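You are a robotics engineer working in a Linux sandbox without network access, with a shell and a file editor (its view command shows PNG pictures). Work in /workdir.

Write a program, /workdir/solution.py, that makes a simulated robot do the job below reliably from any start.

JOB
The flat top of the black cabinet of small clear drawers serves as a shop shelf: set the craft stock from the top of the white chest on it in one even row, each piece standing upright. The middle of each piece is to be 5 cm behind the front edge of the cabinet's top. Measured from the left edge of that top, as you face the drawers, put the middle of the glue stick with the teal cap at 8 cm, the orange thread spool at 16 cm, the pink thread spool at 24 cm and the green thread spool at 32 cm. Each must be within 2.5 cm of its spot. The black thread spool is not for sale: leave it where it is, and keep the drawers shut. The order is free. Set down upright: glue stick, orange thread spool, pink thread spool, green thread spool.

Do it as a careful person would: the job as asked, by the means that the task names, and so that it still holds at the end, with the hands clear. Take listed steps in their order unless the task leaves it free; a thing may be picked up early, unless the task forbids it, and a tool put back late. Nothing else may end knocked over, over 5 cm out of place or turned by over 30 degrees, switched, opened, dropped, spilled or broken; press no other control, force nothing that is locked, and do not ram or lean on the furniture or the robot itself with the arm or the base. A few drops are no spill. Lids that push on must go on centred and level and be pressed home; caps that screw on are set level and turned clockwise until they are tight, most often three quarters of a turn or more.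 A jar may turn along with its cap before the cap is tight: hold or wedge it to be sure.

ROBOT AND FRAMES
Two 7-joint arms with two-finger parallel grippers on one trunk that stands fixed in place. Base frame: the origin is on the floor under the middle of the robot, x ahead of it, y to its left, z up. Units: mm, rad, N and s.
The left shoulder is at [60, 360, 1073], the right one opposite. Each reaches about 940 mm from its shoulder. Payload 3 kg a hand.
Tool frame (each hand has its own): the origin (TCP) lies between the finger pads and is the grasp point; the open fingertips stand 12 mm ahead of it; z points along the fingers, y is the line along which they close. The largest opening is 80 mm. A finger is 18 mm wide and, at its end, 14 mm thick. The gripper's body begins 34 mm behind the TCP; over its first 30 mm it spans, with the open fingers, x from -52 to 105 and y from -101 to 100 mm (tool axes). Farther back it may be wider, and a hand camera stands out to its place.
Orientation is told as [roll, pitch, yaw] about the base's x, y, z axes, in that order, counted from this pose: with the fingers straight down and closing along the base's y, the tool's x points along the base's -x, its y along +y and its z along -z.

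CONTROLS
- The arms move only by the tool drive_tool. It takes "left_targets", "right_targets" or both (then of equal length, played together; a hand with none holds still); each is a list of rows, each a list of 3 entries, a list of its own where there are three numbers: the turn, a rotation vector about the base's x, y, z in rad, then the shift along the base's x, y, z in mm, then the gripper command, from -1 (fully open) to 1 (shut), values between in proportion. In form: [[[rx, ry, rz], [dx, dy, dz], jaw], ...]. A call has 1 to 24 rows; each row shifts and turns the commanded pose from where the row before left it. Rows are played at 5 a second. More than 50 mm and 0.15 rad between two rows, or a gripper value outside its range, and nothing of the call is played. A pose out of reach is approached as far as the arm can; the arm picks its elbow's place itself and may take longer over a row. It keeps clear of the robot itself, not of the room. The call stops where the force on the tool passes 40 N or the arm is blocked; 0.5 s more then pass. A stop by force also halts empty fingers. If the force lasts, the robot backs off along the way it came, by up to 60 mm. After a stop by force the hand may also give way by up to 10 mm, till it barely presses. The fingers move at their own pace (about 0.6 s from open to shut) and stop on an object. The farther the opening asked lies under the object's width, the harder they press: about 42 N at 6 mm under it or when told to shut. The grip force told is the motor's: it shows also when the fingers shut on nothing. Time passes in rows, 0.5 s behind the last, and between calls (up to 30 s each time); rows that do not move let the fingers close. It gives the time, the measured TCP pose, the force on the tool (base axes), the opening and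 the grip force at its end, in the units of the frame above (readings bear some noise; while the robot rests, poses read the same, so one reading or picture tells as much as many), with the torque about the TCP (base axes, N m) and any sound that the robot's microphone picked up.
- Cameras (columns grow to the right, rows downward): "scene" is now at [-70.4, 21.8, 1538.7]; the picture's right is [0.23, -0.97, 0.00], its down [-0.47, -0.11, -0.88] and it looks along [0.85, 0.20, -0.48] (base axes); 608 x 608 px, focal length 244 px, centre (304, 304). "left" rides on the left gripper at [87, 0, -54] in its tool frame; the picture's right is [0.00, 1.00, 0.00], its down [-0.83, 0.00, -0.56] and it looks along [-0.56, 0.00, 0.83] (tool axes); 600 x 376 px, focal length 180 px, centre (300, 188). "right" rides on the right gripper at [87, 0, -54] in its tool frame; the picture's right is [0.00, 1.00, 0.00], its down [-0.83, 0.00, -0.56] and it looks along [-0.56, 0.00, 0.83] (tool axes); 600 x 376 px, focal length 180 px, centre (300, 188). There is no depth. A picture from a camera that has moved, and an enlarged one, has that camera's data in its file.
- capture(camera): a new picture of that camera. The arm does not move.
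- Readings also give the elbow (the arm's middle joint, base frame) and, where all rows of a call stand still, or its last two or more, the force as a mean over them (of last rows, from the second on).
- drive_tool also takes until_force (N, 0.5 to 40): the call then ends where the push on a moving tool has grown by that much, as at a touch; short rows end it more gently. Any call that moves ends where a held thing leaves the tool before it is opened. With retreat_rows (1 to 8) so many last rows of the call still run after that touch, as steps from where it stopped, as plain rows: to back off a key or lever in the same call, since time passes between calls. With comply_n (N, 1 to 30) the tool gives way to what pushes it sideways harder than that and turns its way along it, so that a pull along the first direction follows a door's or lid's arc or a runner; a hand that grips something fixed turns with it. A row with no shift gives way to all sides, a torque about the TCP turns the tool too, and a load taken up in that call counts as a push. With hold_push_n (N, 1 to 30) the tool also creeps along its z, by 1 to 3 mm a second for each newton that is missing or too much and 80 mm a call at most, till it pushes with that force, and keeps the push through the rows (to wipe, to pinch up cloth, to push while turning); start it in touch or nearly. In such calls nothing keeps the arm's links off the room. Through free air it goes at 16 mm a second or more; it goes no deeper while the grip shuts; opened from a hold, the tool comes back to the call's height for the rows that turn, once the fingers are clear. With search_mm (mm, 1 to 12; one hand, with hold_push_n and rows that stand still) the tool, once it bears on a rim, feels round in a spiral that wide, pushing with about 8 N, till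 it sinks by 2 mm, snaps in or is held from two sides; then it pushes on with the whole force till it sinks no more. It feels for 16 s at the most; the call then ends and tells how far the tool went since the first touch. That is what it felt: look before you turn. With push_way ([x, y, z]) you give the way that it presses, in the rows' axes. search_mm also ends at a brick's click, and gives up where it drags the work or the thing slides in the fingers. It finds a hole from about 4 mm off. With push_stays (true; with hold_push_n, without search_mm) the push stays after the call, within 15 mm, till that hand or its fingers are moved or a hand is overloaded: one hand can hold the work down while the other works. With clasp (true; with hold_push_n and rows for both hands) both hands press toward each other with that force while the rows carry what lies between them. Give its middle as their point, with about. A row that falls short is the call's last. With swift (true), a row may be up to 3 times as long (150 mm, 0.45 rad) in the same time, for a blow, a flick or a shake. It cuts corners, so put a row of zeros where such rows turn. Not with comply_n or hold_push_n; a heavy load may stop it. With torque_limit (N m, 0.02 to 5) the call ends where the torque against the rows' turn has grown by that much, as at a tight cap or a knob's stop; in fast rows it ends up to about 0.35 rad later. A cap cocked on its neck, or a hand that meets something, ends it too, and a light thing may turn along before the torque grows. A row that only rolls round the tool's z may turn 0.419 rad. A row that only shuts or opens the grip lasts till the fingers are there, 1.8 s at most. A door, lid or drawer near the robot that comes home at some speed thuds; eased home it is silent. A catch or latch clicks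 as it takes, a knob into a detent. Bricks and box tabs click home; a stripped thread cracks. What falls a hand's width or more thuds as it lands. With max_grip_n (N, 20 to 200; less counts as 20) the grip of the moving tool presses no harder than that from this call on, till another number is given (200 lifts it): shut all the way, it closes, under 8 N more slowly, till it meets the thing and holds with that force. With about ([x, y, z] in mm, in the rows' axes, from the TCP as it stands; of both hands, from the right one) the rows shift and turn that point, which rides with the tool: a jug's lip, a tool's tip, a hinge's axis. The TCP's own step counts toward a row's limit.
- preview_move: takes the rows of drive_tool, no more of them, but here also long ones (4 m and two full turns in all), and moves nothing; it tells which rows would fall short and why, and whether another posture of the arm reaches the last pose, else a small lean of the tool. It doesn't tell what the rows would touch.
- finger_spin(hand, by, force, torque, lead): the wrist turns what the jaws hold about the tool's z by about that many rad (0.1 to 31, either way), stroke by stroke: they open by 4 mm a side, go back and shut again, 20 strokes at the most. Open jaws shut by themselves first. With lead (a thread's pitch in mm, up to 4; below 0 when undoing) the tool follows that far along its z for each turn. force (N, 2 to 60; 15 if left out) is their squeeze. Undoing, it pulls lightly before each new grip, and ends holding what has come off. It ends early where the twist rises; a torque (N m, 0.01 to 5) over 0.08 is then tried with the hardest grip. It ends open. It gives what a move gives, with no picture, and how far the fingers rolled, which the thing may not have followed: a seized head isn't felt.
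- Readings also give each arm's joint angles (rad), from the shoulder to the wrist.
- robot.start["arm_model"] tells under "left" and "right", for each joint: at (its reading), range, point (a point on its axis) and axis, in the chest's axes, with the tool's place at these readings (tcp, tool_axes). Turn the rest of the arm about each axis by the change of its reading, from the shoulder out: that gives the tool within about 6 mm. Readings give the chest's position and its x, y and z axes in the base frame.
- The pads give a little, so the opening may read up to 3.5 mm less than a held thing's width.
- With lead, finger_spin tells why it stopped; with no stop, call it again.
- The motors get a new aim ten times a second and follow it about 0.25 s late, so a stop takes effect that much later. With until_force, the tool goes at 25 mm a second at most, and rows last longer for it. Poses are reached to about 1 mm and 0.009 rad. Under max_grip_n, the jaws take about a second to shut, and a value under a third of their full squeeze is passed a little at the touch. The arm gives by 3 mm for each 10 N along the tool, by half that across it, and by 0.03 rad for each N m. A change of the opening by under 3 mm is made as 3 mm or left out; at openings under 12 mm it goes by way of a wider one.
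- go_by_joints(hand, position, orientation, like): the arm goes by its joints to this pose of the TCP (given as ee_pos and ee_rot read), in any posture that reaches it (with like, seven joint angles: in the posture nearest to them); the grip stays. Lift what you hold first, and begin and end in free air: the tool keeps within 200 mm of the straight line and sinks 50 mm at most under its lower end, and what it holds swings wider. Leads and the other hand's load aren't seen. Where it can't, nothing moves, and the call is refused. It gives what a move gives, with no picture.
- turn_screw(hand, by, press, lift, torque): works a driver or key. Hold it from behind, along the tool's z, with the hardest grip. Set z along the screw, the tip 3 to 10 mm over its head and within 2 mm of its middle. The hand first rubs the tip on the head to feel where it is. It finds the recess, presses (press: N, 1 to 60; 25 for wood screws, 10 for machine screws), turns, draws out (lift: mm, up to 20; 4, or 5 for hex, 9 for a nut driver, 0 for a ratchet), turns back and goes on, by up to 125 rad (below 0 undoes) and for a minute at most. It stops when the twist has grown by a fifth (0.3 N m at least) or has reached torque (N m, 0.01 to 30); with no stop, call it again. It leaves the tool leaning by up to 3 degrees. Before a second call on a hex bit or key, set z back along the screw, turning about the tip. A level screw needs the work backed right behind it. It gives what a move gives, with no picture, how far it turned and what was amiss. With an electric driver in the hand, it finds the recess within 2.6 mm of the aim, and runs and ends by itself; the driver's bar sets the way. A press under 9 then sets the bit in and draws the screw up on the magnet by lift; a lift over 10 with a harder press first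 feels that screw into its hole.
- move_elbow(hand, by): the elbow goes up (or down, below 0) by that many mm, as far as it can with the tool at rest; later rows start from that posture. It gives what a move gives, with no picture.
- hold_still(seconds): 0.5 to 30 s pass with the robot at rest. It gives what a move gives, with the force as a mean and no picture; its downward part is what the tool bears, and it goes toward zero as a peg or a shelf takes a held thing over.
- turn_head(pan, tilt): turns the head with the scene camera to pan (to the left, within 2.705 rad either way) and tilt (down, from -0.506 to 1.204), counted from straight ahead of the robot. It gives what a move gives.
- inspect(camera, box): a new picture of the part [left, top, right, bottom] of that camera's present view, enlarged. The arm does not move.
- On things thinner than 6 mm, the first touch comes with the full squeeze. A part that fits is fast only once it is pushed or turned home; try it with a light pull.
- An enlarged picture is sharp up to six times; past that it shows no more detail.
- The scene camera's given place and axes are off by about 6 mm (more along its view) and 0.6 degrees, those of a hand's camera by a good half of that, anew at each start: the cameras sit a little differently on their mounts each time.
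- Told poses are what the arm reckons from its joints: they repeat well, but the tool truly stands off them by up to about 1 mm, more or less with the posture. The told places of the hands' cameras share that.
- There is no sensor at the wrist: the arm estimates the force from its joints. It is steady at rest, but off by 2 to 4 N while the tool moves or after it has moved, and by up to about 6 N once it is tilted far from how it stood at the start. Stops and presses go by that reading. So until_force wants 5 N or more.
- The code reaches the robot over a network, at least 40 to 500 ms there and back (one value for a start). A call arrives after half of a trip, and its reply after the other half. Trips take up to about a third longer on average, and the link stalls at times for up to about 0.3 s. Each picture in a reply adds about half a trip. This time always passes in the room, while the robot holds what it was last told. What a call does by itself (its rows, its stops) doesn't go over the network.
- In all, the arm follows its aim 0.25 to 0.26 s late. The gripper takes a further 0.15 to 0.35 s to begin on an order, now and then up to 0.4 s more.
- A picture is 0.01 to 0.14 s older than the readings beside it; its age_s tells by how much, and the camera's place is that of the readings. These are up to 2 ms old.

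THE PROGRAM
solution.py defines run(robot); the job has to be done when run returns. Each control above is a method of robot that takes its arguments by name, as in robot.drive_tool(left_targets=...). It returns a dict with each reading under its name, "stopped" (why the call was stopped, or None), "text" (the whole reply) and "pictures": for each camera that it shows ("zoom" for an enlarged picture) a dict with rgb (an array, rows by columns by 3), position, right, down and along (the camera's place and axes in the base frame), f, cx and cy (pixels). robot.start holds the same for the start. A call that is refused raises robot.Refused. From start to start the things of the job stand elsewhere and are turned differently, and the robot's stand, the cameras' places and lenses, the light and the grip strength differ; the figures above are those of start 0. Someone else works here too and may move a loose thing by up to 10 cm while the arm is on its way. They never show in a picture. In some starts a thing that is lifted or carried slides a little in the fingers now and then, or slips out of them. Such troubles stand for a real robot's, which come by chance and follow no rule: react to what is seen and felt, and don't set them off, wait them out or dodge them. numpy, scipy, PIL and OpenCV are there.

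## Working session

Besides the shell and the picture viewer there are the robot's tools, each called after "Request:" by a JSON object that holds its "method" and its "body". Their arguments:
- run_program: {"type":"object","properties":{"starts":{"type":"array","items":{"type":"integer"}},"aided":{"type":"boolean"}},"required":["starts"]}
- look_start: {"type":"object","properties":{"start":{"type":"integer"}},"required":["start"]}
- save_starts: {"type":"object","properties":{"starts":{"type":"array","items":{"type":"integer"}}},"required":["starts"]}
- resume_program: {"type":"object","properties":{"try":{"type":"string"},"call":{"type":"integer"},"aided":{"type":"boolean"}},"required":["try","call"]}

Start 0 reads:
clock: 0.0
left_ee_pos: [473.1, 473.5, 1328.2]
left_ee_rot: [0.0, 0.0, 0.0]
left_contact_force: [0.0, 0.0, 0.0]
left_ft_torque: [0.0, 0.0, 0.0]
left_grip_width: 80.1
left_gripper_force: 0.0
left_joint angles: [-0.208, -0.342, -0.047, 1.768, -0.016, 1.714, -0.253]
left_elbow: [31.0, 357.9, 1398.0]
right_ee_pos: [336.1, 7.6, 1402.7]
right_ee_rot: [0.0, 0.0, 0.0]
right_contact_force: [0.0, 0.0, 0.0]
right_ft_torque: [0.0, 0.0, 0.0]
right_grip_width: 80.1
right_gripper_force: 0.0
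right_joint angles: [0.791, -0.129, 0.119, 1.339, 0.016, 1.93, 0.913]
right_elbow: [81.9, -323.9, 1397.1]
chest position: [-0.0, 0.0, 1073.0]
chest axes: [[1.0, -0.0002, 0.0], [0.0002, 1.0, 0.0], [0.0, 0.0, 1.0]]
head pan, tilt: [0.229, 0.503]
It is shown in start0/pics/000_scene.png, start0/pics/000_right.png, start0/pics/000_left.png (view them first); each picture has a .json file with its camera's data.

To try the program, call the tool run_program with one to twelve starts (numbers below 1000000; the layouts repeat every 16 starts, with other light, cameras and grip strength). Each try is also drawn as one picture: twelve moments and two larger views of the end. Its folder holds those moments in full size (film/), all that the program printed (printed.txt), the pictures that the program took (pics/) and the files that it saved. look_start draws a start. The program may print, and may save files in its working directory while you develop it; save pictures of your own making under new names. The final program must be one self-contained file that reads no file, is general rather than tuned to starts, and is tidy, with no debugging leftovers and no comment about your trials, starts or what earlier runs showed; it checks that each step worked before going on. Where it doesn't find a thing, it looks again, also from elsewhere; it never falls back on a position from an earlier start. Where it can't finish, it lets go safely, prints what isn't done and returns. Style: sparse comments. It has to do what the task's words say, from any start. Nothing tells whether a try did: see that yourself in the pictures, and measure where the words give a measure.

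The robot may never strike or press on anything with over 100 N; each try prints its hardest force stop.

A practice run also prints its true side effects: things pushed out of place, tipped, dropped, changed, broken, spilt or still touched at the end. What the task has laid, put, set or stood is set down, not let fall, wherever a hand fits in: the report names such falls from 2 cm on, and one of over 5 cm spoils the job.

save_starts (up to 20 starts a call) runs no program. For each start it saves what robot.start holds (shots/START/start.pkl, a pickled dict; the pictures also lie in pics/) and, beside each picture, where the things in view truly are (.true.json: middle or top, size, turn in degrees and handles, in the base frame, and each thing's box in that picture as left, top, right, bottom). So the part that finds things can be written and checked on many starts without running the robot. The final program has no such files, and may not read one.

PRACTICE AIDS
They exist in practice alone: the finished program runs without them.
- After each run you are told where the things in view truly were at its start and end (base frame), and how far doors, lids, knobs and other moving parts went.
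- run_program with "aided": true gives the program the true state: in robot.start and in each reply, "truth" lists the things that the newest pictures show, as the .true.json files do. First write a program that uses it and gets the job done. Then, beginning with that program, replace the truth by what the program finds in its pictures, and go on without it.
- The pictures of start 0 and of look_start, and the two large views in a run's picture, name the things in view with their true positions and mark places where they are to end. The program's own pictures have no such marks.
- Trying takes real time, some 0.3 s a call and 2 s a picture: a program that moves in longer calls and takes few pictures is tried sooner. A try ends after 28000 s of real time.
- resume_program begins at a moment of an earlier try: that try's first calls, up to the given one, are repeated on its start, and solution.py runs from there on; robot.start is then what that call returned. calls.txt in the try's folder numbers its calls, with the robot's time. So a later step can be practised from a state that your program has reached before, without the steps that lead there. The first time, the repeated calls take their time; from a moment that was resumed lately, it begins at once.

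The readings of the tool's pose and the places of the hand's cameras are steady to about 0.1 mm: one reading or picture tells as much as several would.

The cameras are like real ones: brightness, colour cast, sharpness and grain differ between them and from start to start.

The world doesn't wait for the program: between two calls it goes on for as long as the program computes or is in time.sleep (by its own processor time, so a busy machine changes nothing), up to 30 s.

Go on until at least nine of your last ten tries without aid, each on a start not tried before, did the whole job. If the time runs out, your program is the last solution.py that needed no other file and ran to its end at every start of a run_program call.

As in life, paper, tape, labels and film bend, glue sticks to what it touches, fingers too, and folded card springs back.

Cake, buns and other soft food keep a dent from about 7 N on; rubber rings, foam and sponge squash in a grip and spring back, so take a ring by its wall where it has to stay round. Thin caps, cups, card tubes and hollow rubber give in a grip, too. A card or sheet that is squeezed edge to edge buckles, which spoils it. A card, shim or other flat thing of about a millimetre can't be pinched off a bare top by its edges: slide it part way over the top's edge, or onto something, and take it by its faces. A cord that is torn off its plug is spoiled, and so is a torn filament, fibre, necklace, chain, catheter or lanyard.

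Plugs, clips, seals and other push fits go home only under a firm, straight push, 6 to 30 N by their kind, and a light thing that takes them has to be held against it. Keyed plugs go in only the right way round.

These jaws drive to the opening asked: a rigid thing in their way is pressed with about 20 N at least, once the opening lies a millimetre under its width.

```bash
cd /workdir; ls -laR . | head -50; cat start0/pics/*.json; nproc; free -g; python3 -c "import numpy, scipy, cv2, PIL; print(numpy.__version__, scipy.__version__, cv2.__version__, PIL.__version__)"
```

```text
.:
total 16
drwxr-xr-x  4 agent agent 4096 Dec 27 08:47 .
drwxr-xr-x 22 root  root  4096 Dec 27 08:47 ..
drwxr-xr-x  2 agent agent 4096 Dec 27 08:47 pics
drwxr-xr-x  3 agent agent 4096 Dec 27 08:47 start0

./pics:
total 8
drwxr-xr-x 2 agent agent 4096 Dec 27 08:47 .
drwxr-xr-x 4 agent agent 4096 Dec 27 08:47 ..

./start0:
total 12
drwxr-xr-x 3 agent agent 4096 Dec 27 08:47 .
drwxr-xr-x 4 agent agent 4096 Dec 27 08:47 ..
drwxr-xr-x 2 agent agent 4096 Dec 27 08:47 pics

./start0/pics:
total 1128
drwxr-xr-x 2 agent agent   4096 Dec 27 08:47 .
drwxr-xr-x 3 agent agent   4096 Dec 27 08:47 ..
-rw-r--r-- 1 agent agent    193 Jan  1  1970 000_left.json
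-rw-r--r-- 1 agent agent 360937 Jan  1  1970 000_left.png
-rw-r--r-- 1 agent agent    190 Jan  1  1970 000_right.json
-rw-r--r-- 1 agent agent 251300 Jan  1  1970 000_right.png
-rw-r--r-- 1 agent agent    194 Jan  1  1970 000_scene.json
-rw-r--r-- 1 agent agent 512495 Jan  1  1970 000_scene.png
{"position": [385.3, 474.7, 1381.4], "right": [0.0004, 1.0, -0.0015], "down": [0.8271, 0.0006, 0.5621], "along": [0.5621, -0.0014, -0.8271], "f": 180.5, "cx": 300.0, "cy": 188.0, "age_s": 0.02}{"position": [250.3, 8.8, 1456.6], "right": [0.0009, 1.0, -0.0016], "down": [0.827, 0.0001, 0.5623], "along": [0.5623, -0.0019, -0.827], "f": 180.5, "cx": 300.0, "cy": 188.0, "age_s": 0.039}{"position": [-70.4, 21.8, 1538.7], "right": [0.2271, -0.9739, 0.0], "down": [-0.4692, -0.1094, -0.8763], "along": [0.8534, 0.199, -0.4818], "f": 243.9, "cx": 304.0, "cy": 304.0, "age_s": 0.025}2
               total        used        free      shared  buff/cache   available
Mem:               3           0           3           0           0           3
Swap:              0           0           0
2.3.5 1.16.1 4.12.0 12.3.0
```

View /workdir/start0/pics/000_scene.png

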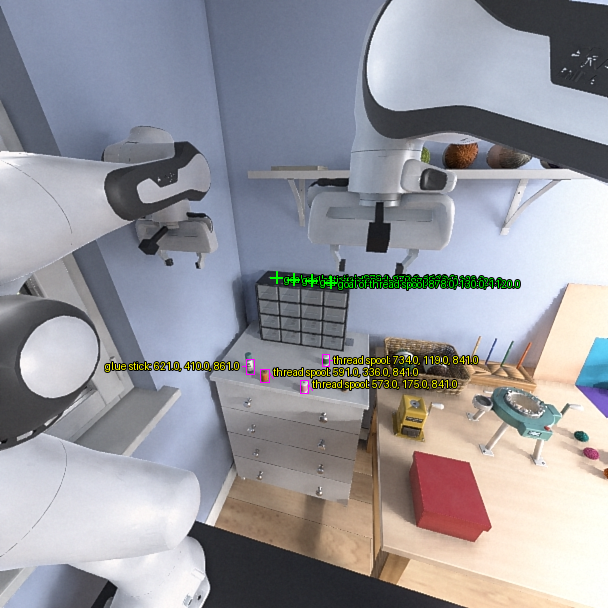

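View /workdir/start0/pics/000_right.png

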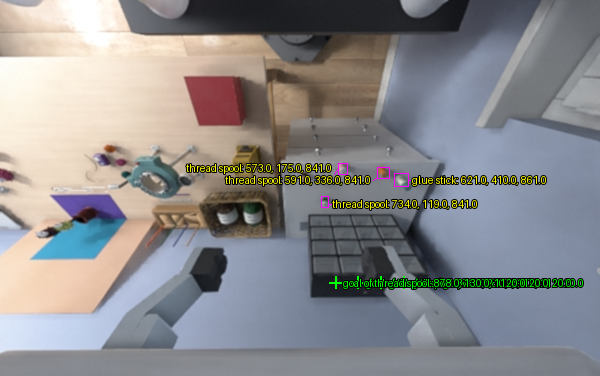

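View /workdir/start0/pics/000_left.png

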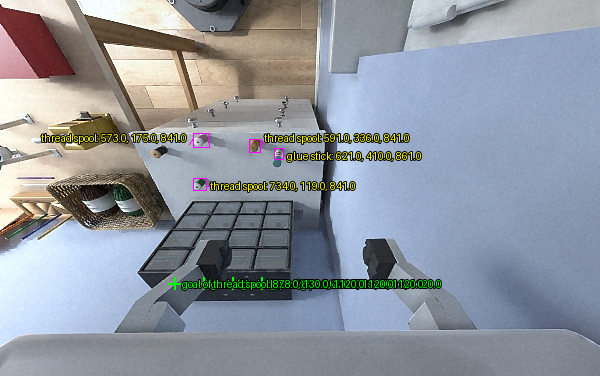

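Request:
{"method": "save_starts", "body": {"starts": [0,1,2,3,4,5,6,7,8,9,10,11,12,13,14,15]}}

```text
shots/0: start.pkl, pics/000_scene.true.json, pics/000_right.true.json, pics/000_left.true.json
shots/1: start.pkl, pics/000_scene.true.json, pics/000_right.true.json, pics/000_left.true.json
shots/2: start.pkl, pics/000_scene.true.json, pics/000_right.true.json, pics/000_left.true.json
shots/3: start.pkl, pics/000_scene.true.json, pics/000_right.true.json, pics/000_left.true.json
shots/4: start.pkl, pics/000_scene.true.json, pics/000_right.true.json, pics/000_left.true.json
shots/5: start.pkl, pics/000_scene.true.json, pics/000_right.true.json, pics/000_left.true.json
shots/6: start.pkl, pics/000_scene.true.json, pics/000_right.true.json, pics/000_left.true.json
shots/7: start.pkl, pics/000_scene.true.json, pics/000_right.true.json, pics/000_left.true.json
shots/8: start.pkl, pics/000_scene.true.json, pics/000_right.true.json, pics/000_left.true.json
shots/9: start.pkl, pics/000_scene.true.json, pics/000_right.true.json, pics/000_left.true.json
shots/10: start.pkl, pics/000_scene.true.json, pics/000_right.true.json, pics/000_left.true.json
shots/11: start.pkl, pics/000_scene.true.json, pics/000_right.true.json, pics/000_left.true.json
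shots/12: start.pkl, pics/000_scene.true.json, pics/000_right.true.json, pics/000_left.true.json
shots/13: start.pkl, pics/000_scene.true.json, pics/000_right.true.json, pics/000_left.true.json
shots/14: start.pkl, pics/000_scene.true.json, pics/000_right.true.json, pics/000_left.true.json
shots/15: start.pkl, pics/000_scene.true.json, pics/000_right.true.json, pics/000_left.true.json
```

```bash
cd /workdir; ls shots/0 shots/0/pics; cat shots/0/pics/*.true.json; python3 -c "
import pickle
d=pickle.load(open('shots/0/start.pkl','rb'))
for k,v in d.items():
    if k=='pictures':
        for c,p in v.items(): print(c,{a:(b if a!='rgb' else b.shape) for a,b in p.items()})
    else: print(k,':',v)
"
```

```text
shots/0:
pics
start.pkl

shots/0/pics:
000_left.json
000_left.png
000_left.true.json
000_right.json
000_right.png
000_right.true.json
000_scene.json
000_scene.png
000_scene.true.json
{"time_s": 0.0, "things": [{"name": "glue stick", "centre": [621.0, 410.0, 861.0], "size": [25.0, 25.0, 83.0], "yaw": -90.0, "tilt": 0, "foot_top_z": [820.0, 903.0], "box": [274, 148, 283, 159]}, {"name": "button cabinet top", "top": [908.0, 250.0, 1120.0], "size": [388.0, 148.0], "yaw": -90.0}, {"name": "thread spool", "centre": [591.0, 336.0, 841.0], "size": [28.0, 28.0, 43.0], "yaw": -107.0, "tilt": 0, "foot_top_z": [820.0, 863.0], "box": [249, 139, 260, 152]}, {"name": "thread spool", "centre": [573.0, 175.0, 841.0], "size": [28.0, 28.0, 43.0], "yaw": 176.0, "tilt": 0, "foot_top_z": [820.0, 863.0], "box": [193, 133, 209, 147]}, {"name": "thread spool", "centre": [734.0, 119.0, 841.0], "size": [28.0, 28.0, 43.0], "yaw": -27.0, "tilt": 0, "foot_top_z": [820.0, 863.0], "box": [193, 178, 206, 190]}]}{"time_s": 0.0, "things": [{"name": "glue stick", "centre": [621.0, 410.0, 861.0], "size":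 [25.0, 25.0, 83.0], "yaw": -90.0, "tilt": 0, "foot_top_z": [820.0, 903.0], "box": [394, 173, 408, 186]}, {"name": "button cabinet top", "top": [908.0, 250.0, 1120.0], "size": [388.0, 148.0], "yaw": -90.0}, {"name": "thread spool", "centre": [591.0, 336.0, 841.0], "size": [28.0, 28.0, 43.0], "yaw": -107.0, "tilt": 0, "foot_top_z": [820.0, 863.0], "box": [377, 167, 389, 178]}, {"name": "thread spool", "centre": [573.0, 175.0, 841.0], "size": [28.0, 28.0, 43.0], "yaw": 176.0, "tilt": 0, "foot_top_z": [820.0, 863.0], "box": [338, 163, 347, 174]}, {"name": "thread spool", "centre": [734.0, 119.0, 841.0], "size": [28.0, 28.0, 43.0], "yaw": -27.0, "tilt": 0, "foot_top_z": [820.0, 863.0], "box": [321, 196, 328, 207]}]}{"time_s": 0.0, "things": [{"name": "glue stick", "centre": [621.0, 410.0, 861.0], "size": [25.0, 25.0, 83.0], "yaw": -90.0, "tilt": 0, "foot_top_z": [820.0, 903.0], "box": [246, 359, 254, 374]}, {"name": "button cabinet top", "top": [908.0, 250.0, 1120.0], "size": [388.0, 148.0], "yaw": -90.0}, {"name": "thread spool", "centre": [591.0, 336.0, 841.0], "size": [28.0, 28.0, 43.0], "yaw": -107.0, "tilt": 0, "foot_top_z": [820.0, 863.0], "box": [260, 369, 269, 382]}, {"name": "thread spool", "centre": [573.0, 175.0, 841.0], "size": [28.0, 28.0, 43.0], "yaw": 176.0, "tilt": 0, "foot_top_z": [820.0, 863.0], "box": [300, 380, 308, 393]}, {"name": "thread spool", "centre": [734.0, 119.0, 841.0], "size": [28.0, 28.0, 43.0], "yaw": -27.0, "tilt": 0, "foot_top_z": [820.0, 863.0], "box": [322, 354, 329, 366]}]}stopped : None
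text : clock: 0.0
left_ee_pos: [473.1, 473.5, 1328.2]
left_ee_rot: [0.0, 0.0, 0.0]
left_contact_force: [0.0, 0.0, 0.0]
left_ft_torque: [0.0, 0.0, 0.0]
left_grip_width: 80.1
left_gripper_force: 0.0
left_joint angles: [-0.208, -0.342, -0.047, 1.768, -0.016, 1.714, -0.253]
left_elbow: [31.0, 357.9, 1398.0]
right_ee_pos: [336.1, 7.6, 1402.7]
right_ee_rot: [0.0, 0.0, 0.0]
right_contact_force: [0.0, 0.0, 0.0]
right_ft_torque: [0.0, 0.0, 0.0]
right_grip_width: 80.1
right_gripper_force: 0.0
right_joint angles: [0.791, -0.129, 0.119, 1.339, 0.016, 1.93, 0.913]
right_elbow: [81.9, -323.9, 1397.1]
chest position: [-0.0, 0.0, 1073.0]
chest axes: [[1.0, -0.0002, 0.0], [0.0002, 1.0, 0.0], [0.0, 0.0, 1.0]]
head pan, tilt: [0.229, 0.503]
clock : 0.0
left_ee_pos : [473.1, 473.5, 1328.2]
left_ee_rot : [0.0, 0.0, 0.0]
left_contact_force : [0.0, 0.0, 0.0]
left_ft_torque : [0.0, 0.0, 0.0]
left_grip_width : 80.1
left_gripper_force : 0.0
left_joint angles : [-0.208, -0.342, -0.047, 1.768, -0.016, 1.714, -0.253]
left_elbow : [31.0, 357.9, 1398.0]
right_ee_pos : [336.1, 7.6, 1402.7]
right_ee_rot : [0.0, 0.0, 0.0]
right_contact_force : [0.0, 0.0, 0.0]
right_ft_torque : [0.0, 0.0, 0.0]
right_grip_width : 80.1
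right_gripper_force : 0.0
right_joint angles : [0.791, -0.129, 0.119, 1.339, 0.016, 1.93, 0.913]
right_elbow : [81.9, -323.9, 1397.1]
chest position : [-0.0, 0.0, 1073.0]
chest axes : [[1.0, -0.0002, 0.0], [0.0002, 1.0, 0.0], [0.0, 0.0, 1.0]]
head pan, tilt : [0.229, 0.503]
scene {'position': array([ -70.4,   21.8, 1538.7]), 'right': array([ 0.2271, -0.9739,  0.    ]), 'down': array([-0.4692, -0.1094, -0.8763]), 'along': array([ 0.8534,  0.199 , -0.4818]), 'f': 243.9, 'cx': 304.0, 'cy': 304.0, 'age_s': 0.025, 'rgb': (608, 608, 3)}
right {'position': array([ 250.3,    8.8, 1456.6]), 'right': array([ 9.0e-04,  1.0e+00, -1.6e-03]), 'down': array([8.270e-01, 1.000e-04, 5.623e-01]), 'along': array([ 0.5623, -0.0019, -0.827 ]), 'f': 180.5, 'cx': 300.0, 'cy': 188.0, 'age_s': 0.039, 'rgb': (376, 600, 3)}
left {'position': array([ 385.3,  474.7, 1381.4]), 'right': array([ 4.0e-04,  1.0e+00, -1.5e-03]), 'down': array([8.271e-01, 6.000e-04, 5.621e-01]), 'along': array([ 0.5621, -0.0014, -0.8271]), 'f': 180.5, 'cx': 300.0, 'cy': 188.0, 'age_s': 0.02, 'rgb': (376, 600, 3)}
arm_model : {'left': {'at': [-0.20769, -0.34208, -0.0466, 1.76854, -0.01623, 1.71461, -0.25342], 'range': [[-2.86234, 2.86234], [-1.72788, 1.72788], [-2.86234, 2.86234], [0.10472, 3.03687], [-2.86234, 2.86234], [-0.57596, 3.12414], [-3.64774, 2.07694]], 'point': [[60.0, 360.0, 0.0], [60.0, 360.0, 0.0], [-43.7, 338.1, 297.7], [31.4, 357.9, 325.3], [387.5, 451.6, 462.1], [387.5, 451.6, 462.1], [472.7, 473.8, 355.1]], 'axis': [[0.0, 0.0, -1.0], [-0.2062, 0.9785, 0.0], [0.3283, 0.0692, -0.942], [-0.2489, 0.9684, -0.0156], [-0.9579, -0.2485, -0.1436], [-0.2512, 0.9679, 0.0005], [-0.0002, -0.0005, 1.0]], 'slides': [False, False, False, False, False, False, False], 'tcp': [472.7, 473.8, 255.1], 'tool_axes': [[-1.0, -0.0004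, -0.0002], [-0.0004, 1.0, 0.0005], [0.0002, 0.0005, -1.0]]}, 'right': {'at': [0.79011, -0.12933, 0.11833, 1.33849, 0.01606, 1.93086, 0.91368], 'range': [[-2.86234, 2.86234], [-1.72788, 1.72788], [-2.86234, 2.86234], [0.10472, 3.03687], [-2.86234, 2.86234], [-0.57596, 3.12414], [-3.64774, 2.07694]], 'point': [[60.0, -360.0, 0.0], [60.0, -360.0, 0.0], [31.3, -388.9, 313.4], [81.6, -324.4, 323.9], [282.3, -62.2, 536.6], [282.3, -62.2, 536.6], [336.2, 7.5, 429.6]], 'axis': [[0.0, 0.0, 1.0], [-0.7104, 0.7038, 0.0], [-0.0907, -0.0916, 0.9917], [-0.7879, 0.6157, -0.0152], [0.5719, 0.7406, 0.3528], [-0.7914, 0.6112, -0.0002], [0.0005, 0.0003, -1.0]], 'slides': [False, False, False, False, False, False, False], 'tcp': [336.2, 7.5, 329.6], 'tool_axes': [[-1.0, 0.0005, -0.0005], [0.0005, 1.0, 0.0003], [0.0005, 0.0003, -1.0]]}}
```

```bash
cd /workdir; python3 -c "
import pickle,json,glob
for s in range(16):
    d=pickle.load(open(f'shots/{s}/start.pkl','rb'))
    print('---',s,d['left_ee_pos'],d['left_ee_rot'],d['right_ee_pos'],d['right_ee_rot'],d['chest position'],d['chest axes'][0],d['head pan, tilt'], d['pictures']['scene']['f'],d['pictures']['left']['f'],d['pictures']['right']['f'])
    seen=set()
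    for f in glob.glob(f'shots/{s}/pics/*.true.json'):
        for t in json.load(open(f))['things']:
            k=(t['name'],tuple(t.get('centre',t.get('top'))),tuple(t['size']),t['yaw'],t.get('tilt'))
            if k not in seen: seen.add(k); print('   ',k)
"
mkdir -p dev; python3 -c "
from PIL import Image
for c,(w,h) in (('scene',(608,608)),('left',(600,376)),('right',(600,376))):
  for g in range(2):
    im=Image.new('RGB',(w*3,h*3))
    for i in range(8):
        im.paste(Image.open(f'shots/{g*8+i}/pics/000_{c}.png'),((i%3)*w,(i//3)*h))
    im.save(f'dev/m_{c}{g}.png')
"
```

```text
--- 0 [473.1, 473.5, 1328.2] [0.0, 0.0, 0.0] [336.1, 7.6, 1402.7] [0.0, 0.0, 0.0] [-0.0, 0.0, 1073.0] [1.0, -0.0002, 0.0] [0.229, 0.503] 243.9 180.5 180.5
    ('glue stick', (621.0, 410.0, 861.0), (25.0, 25.0, 83.0), -90.0, 0)
    ('button cabinet top', (908.0, 250.0, 1120.0), (388.0, 148.0), -90.0, None)
    ('thread spool', (591.0, 336.0, 841.0), (28.0, 28.0, 43.0), -107.0, 0)
    ('thread spool', (573.0, 175.0, 841.0), (28.0, 28.0, 43.0), 176.0, 0)
    ('thread spool', (734.0, 119.0, 841.0), (28.0, 28.0, 43.0), -27.0, 0)
--- 1 [505.5, 429.5, 1368.9] [0.0, 0.002, -0.002] [409.0, -35.4, 1364.9] [0.0, 0.0, 0.0] [0.0, 0.1, 1073.2] [1.0, -0.0002, 0.0] [0.346, 0.45] 281.6 180.5 180.5
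    ('glue stick', (614.0, 360.0, 861.0), (25.0, 25.0, 83.0), -90.0, 0)
    ('button cabinet top', (908.0, 200.0, 1120.0), (388.0, 148.0), -90.0, None)
    ('thread spool', (724.0, 328.0, 841.0), (28.0, 28.0, 43.0), 146.0, 0)
    ('thread spool', (665.0, 141.0, 841.0), (28.0, 28.0, 43.0), 170.0, 0)
    ('thread spool', (691.0, 30.0, 841.0), (28.0, 28.0, 43.0), -172.0, 0)
--- 2 [479.8, 440.2, 1328.0] [0.0, 0.0, 0.0] [334.8, -24.3, 1385.5] [0.0, 0.0, 0.0] [-0.2, 0.0, 1073.0] [1.0, -0.0002, 0.0] [0.227, 0.499] 312.3 180.5 180.5
    ('glue stick', (601.0, 360.0, 861.0), (25.0, 25.0, 83.0), -90.0, 0)
    ('button cabinet top', (908.0, 200.0, 1120.0), (388.0, 148.0), -90.0, None)
    ('thread spool', (574.0, 270.0, 841.0), (28.0, 28.0, 43.0), -103.0, 0)
    ('thread spool', (681.0, 82.0, 841.0), (28.0, 28.0, 43.0), 77.0, 0)
    ('thread spool', (644.0, 33.0, 841.0), (28.0, 28.0, 43.0), 0.0, 0)
    ('glue stick cap', (601.0, 360.0, 900.0), (26.0, 26.0, 23.0), -90.0, 0)
--- 3 [416.1, 414.2, 1410.2] [0.0, 0.0, 0.0] [409.4, -21.6, 1329.2] [0.0, 0.0, 0.0] [-0.0, 0.2, 1073.0] [1.0, 0.0, 0.0] [0.178, 0.567] 287.2 180.5 180.5
    ('glue stick', (585.0, 410.0, 861.0), (25.0, 25.0, 83.0), -90.0, 0)
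    ('button cabinet top', (908.0, 250.0, 1120.0), (388.0, 148.0), -90.0, None)
    ('thread spool', (624.0, 269.0, 841.0), (28.0, 28.0, 43.0), 26.0, 0)
    ('thread spool', (597.0, 177.0, 841.0), (28.0, 28.0, 43.0), -100.0, 0)
    ('thread spool', (648.0, 79.0, 841.0), (28.0, 28.0, 43.0), -101.0, 0)Traceback (most recent call last):
  File "<string>", line 9, in <module>
    k=(t['name'],tuple(t.get('centre',t.get('top'))),tuple(t['size']),t['yaw'],t.get('tilt'))
                                                           ~^^^^^^^^
KeyError: 'size'
```

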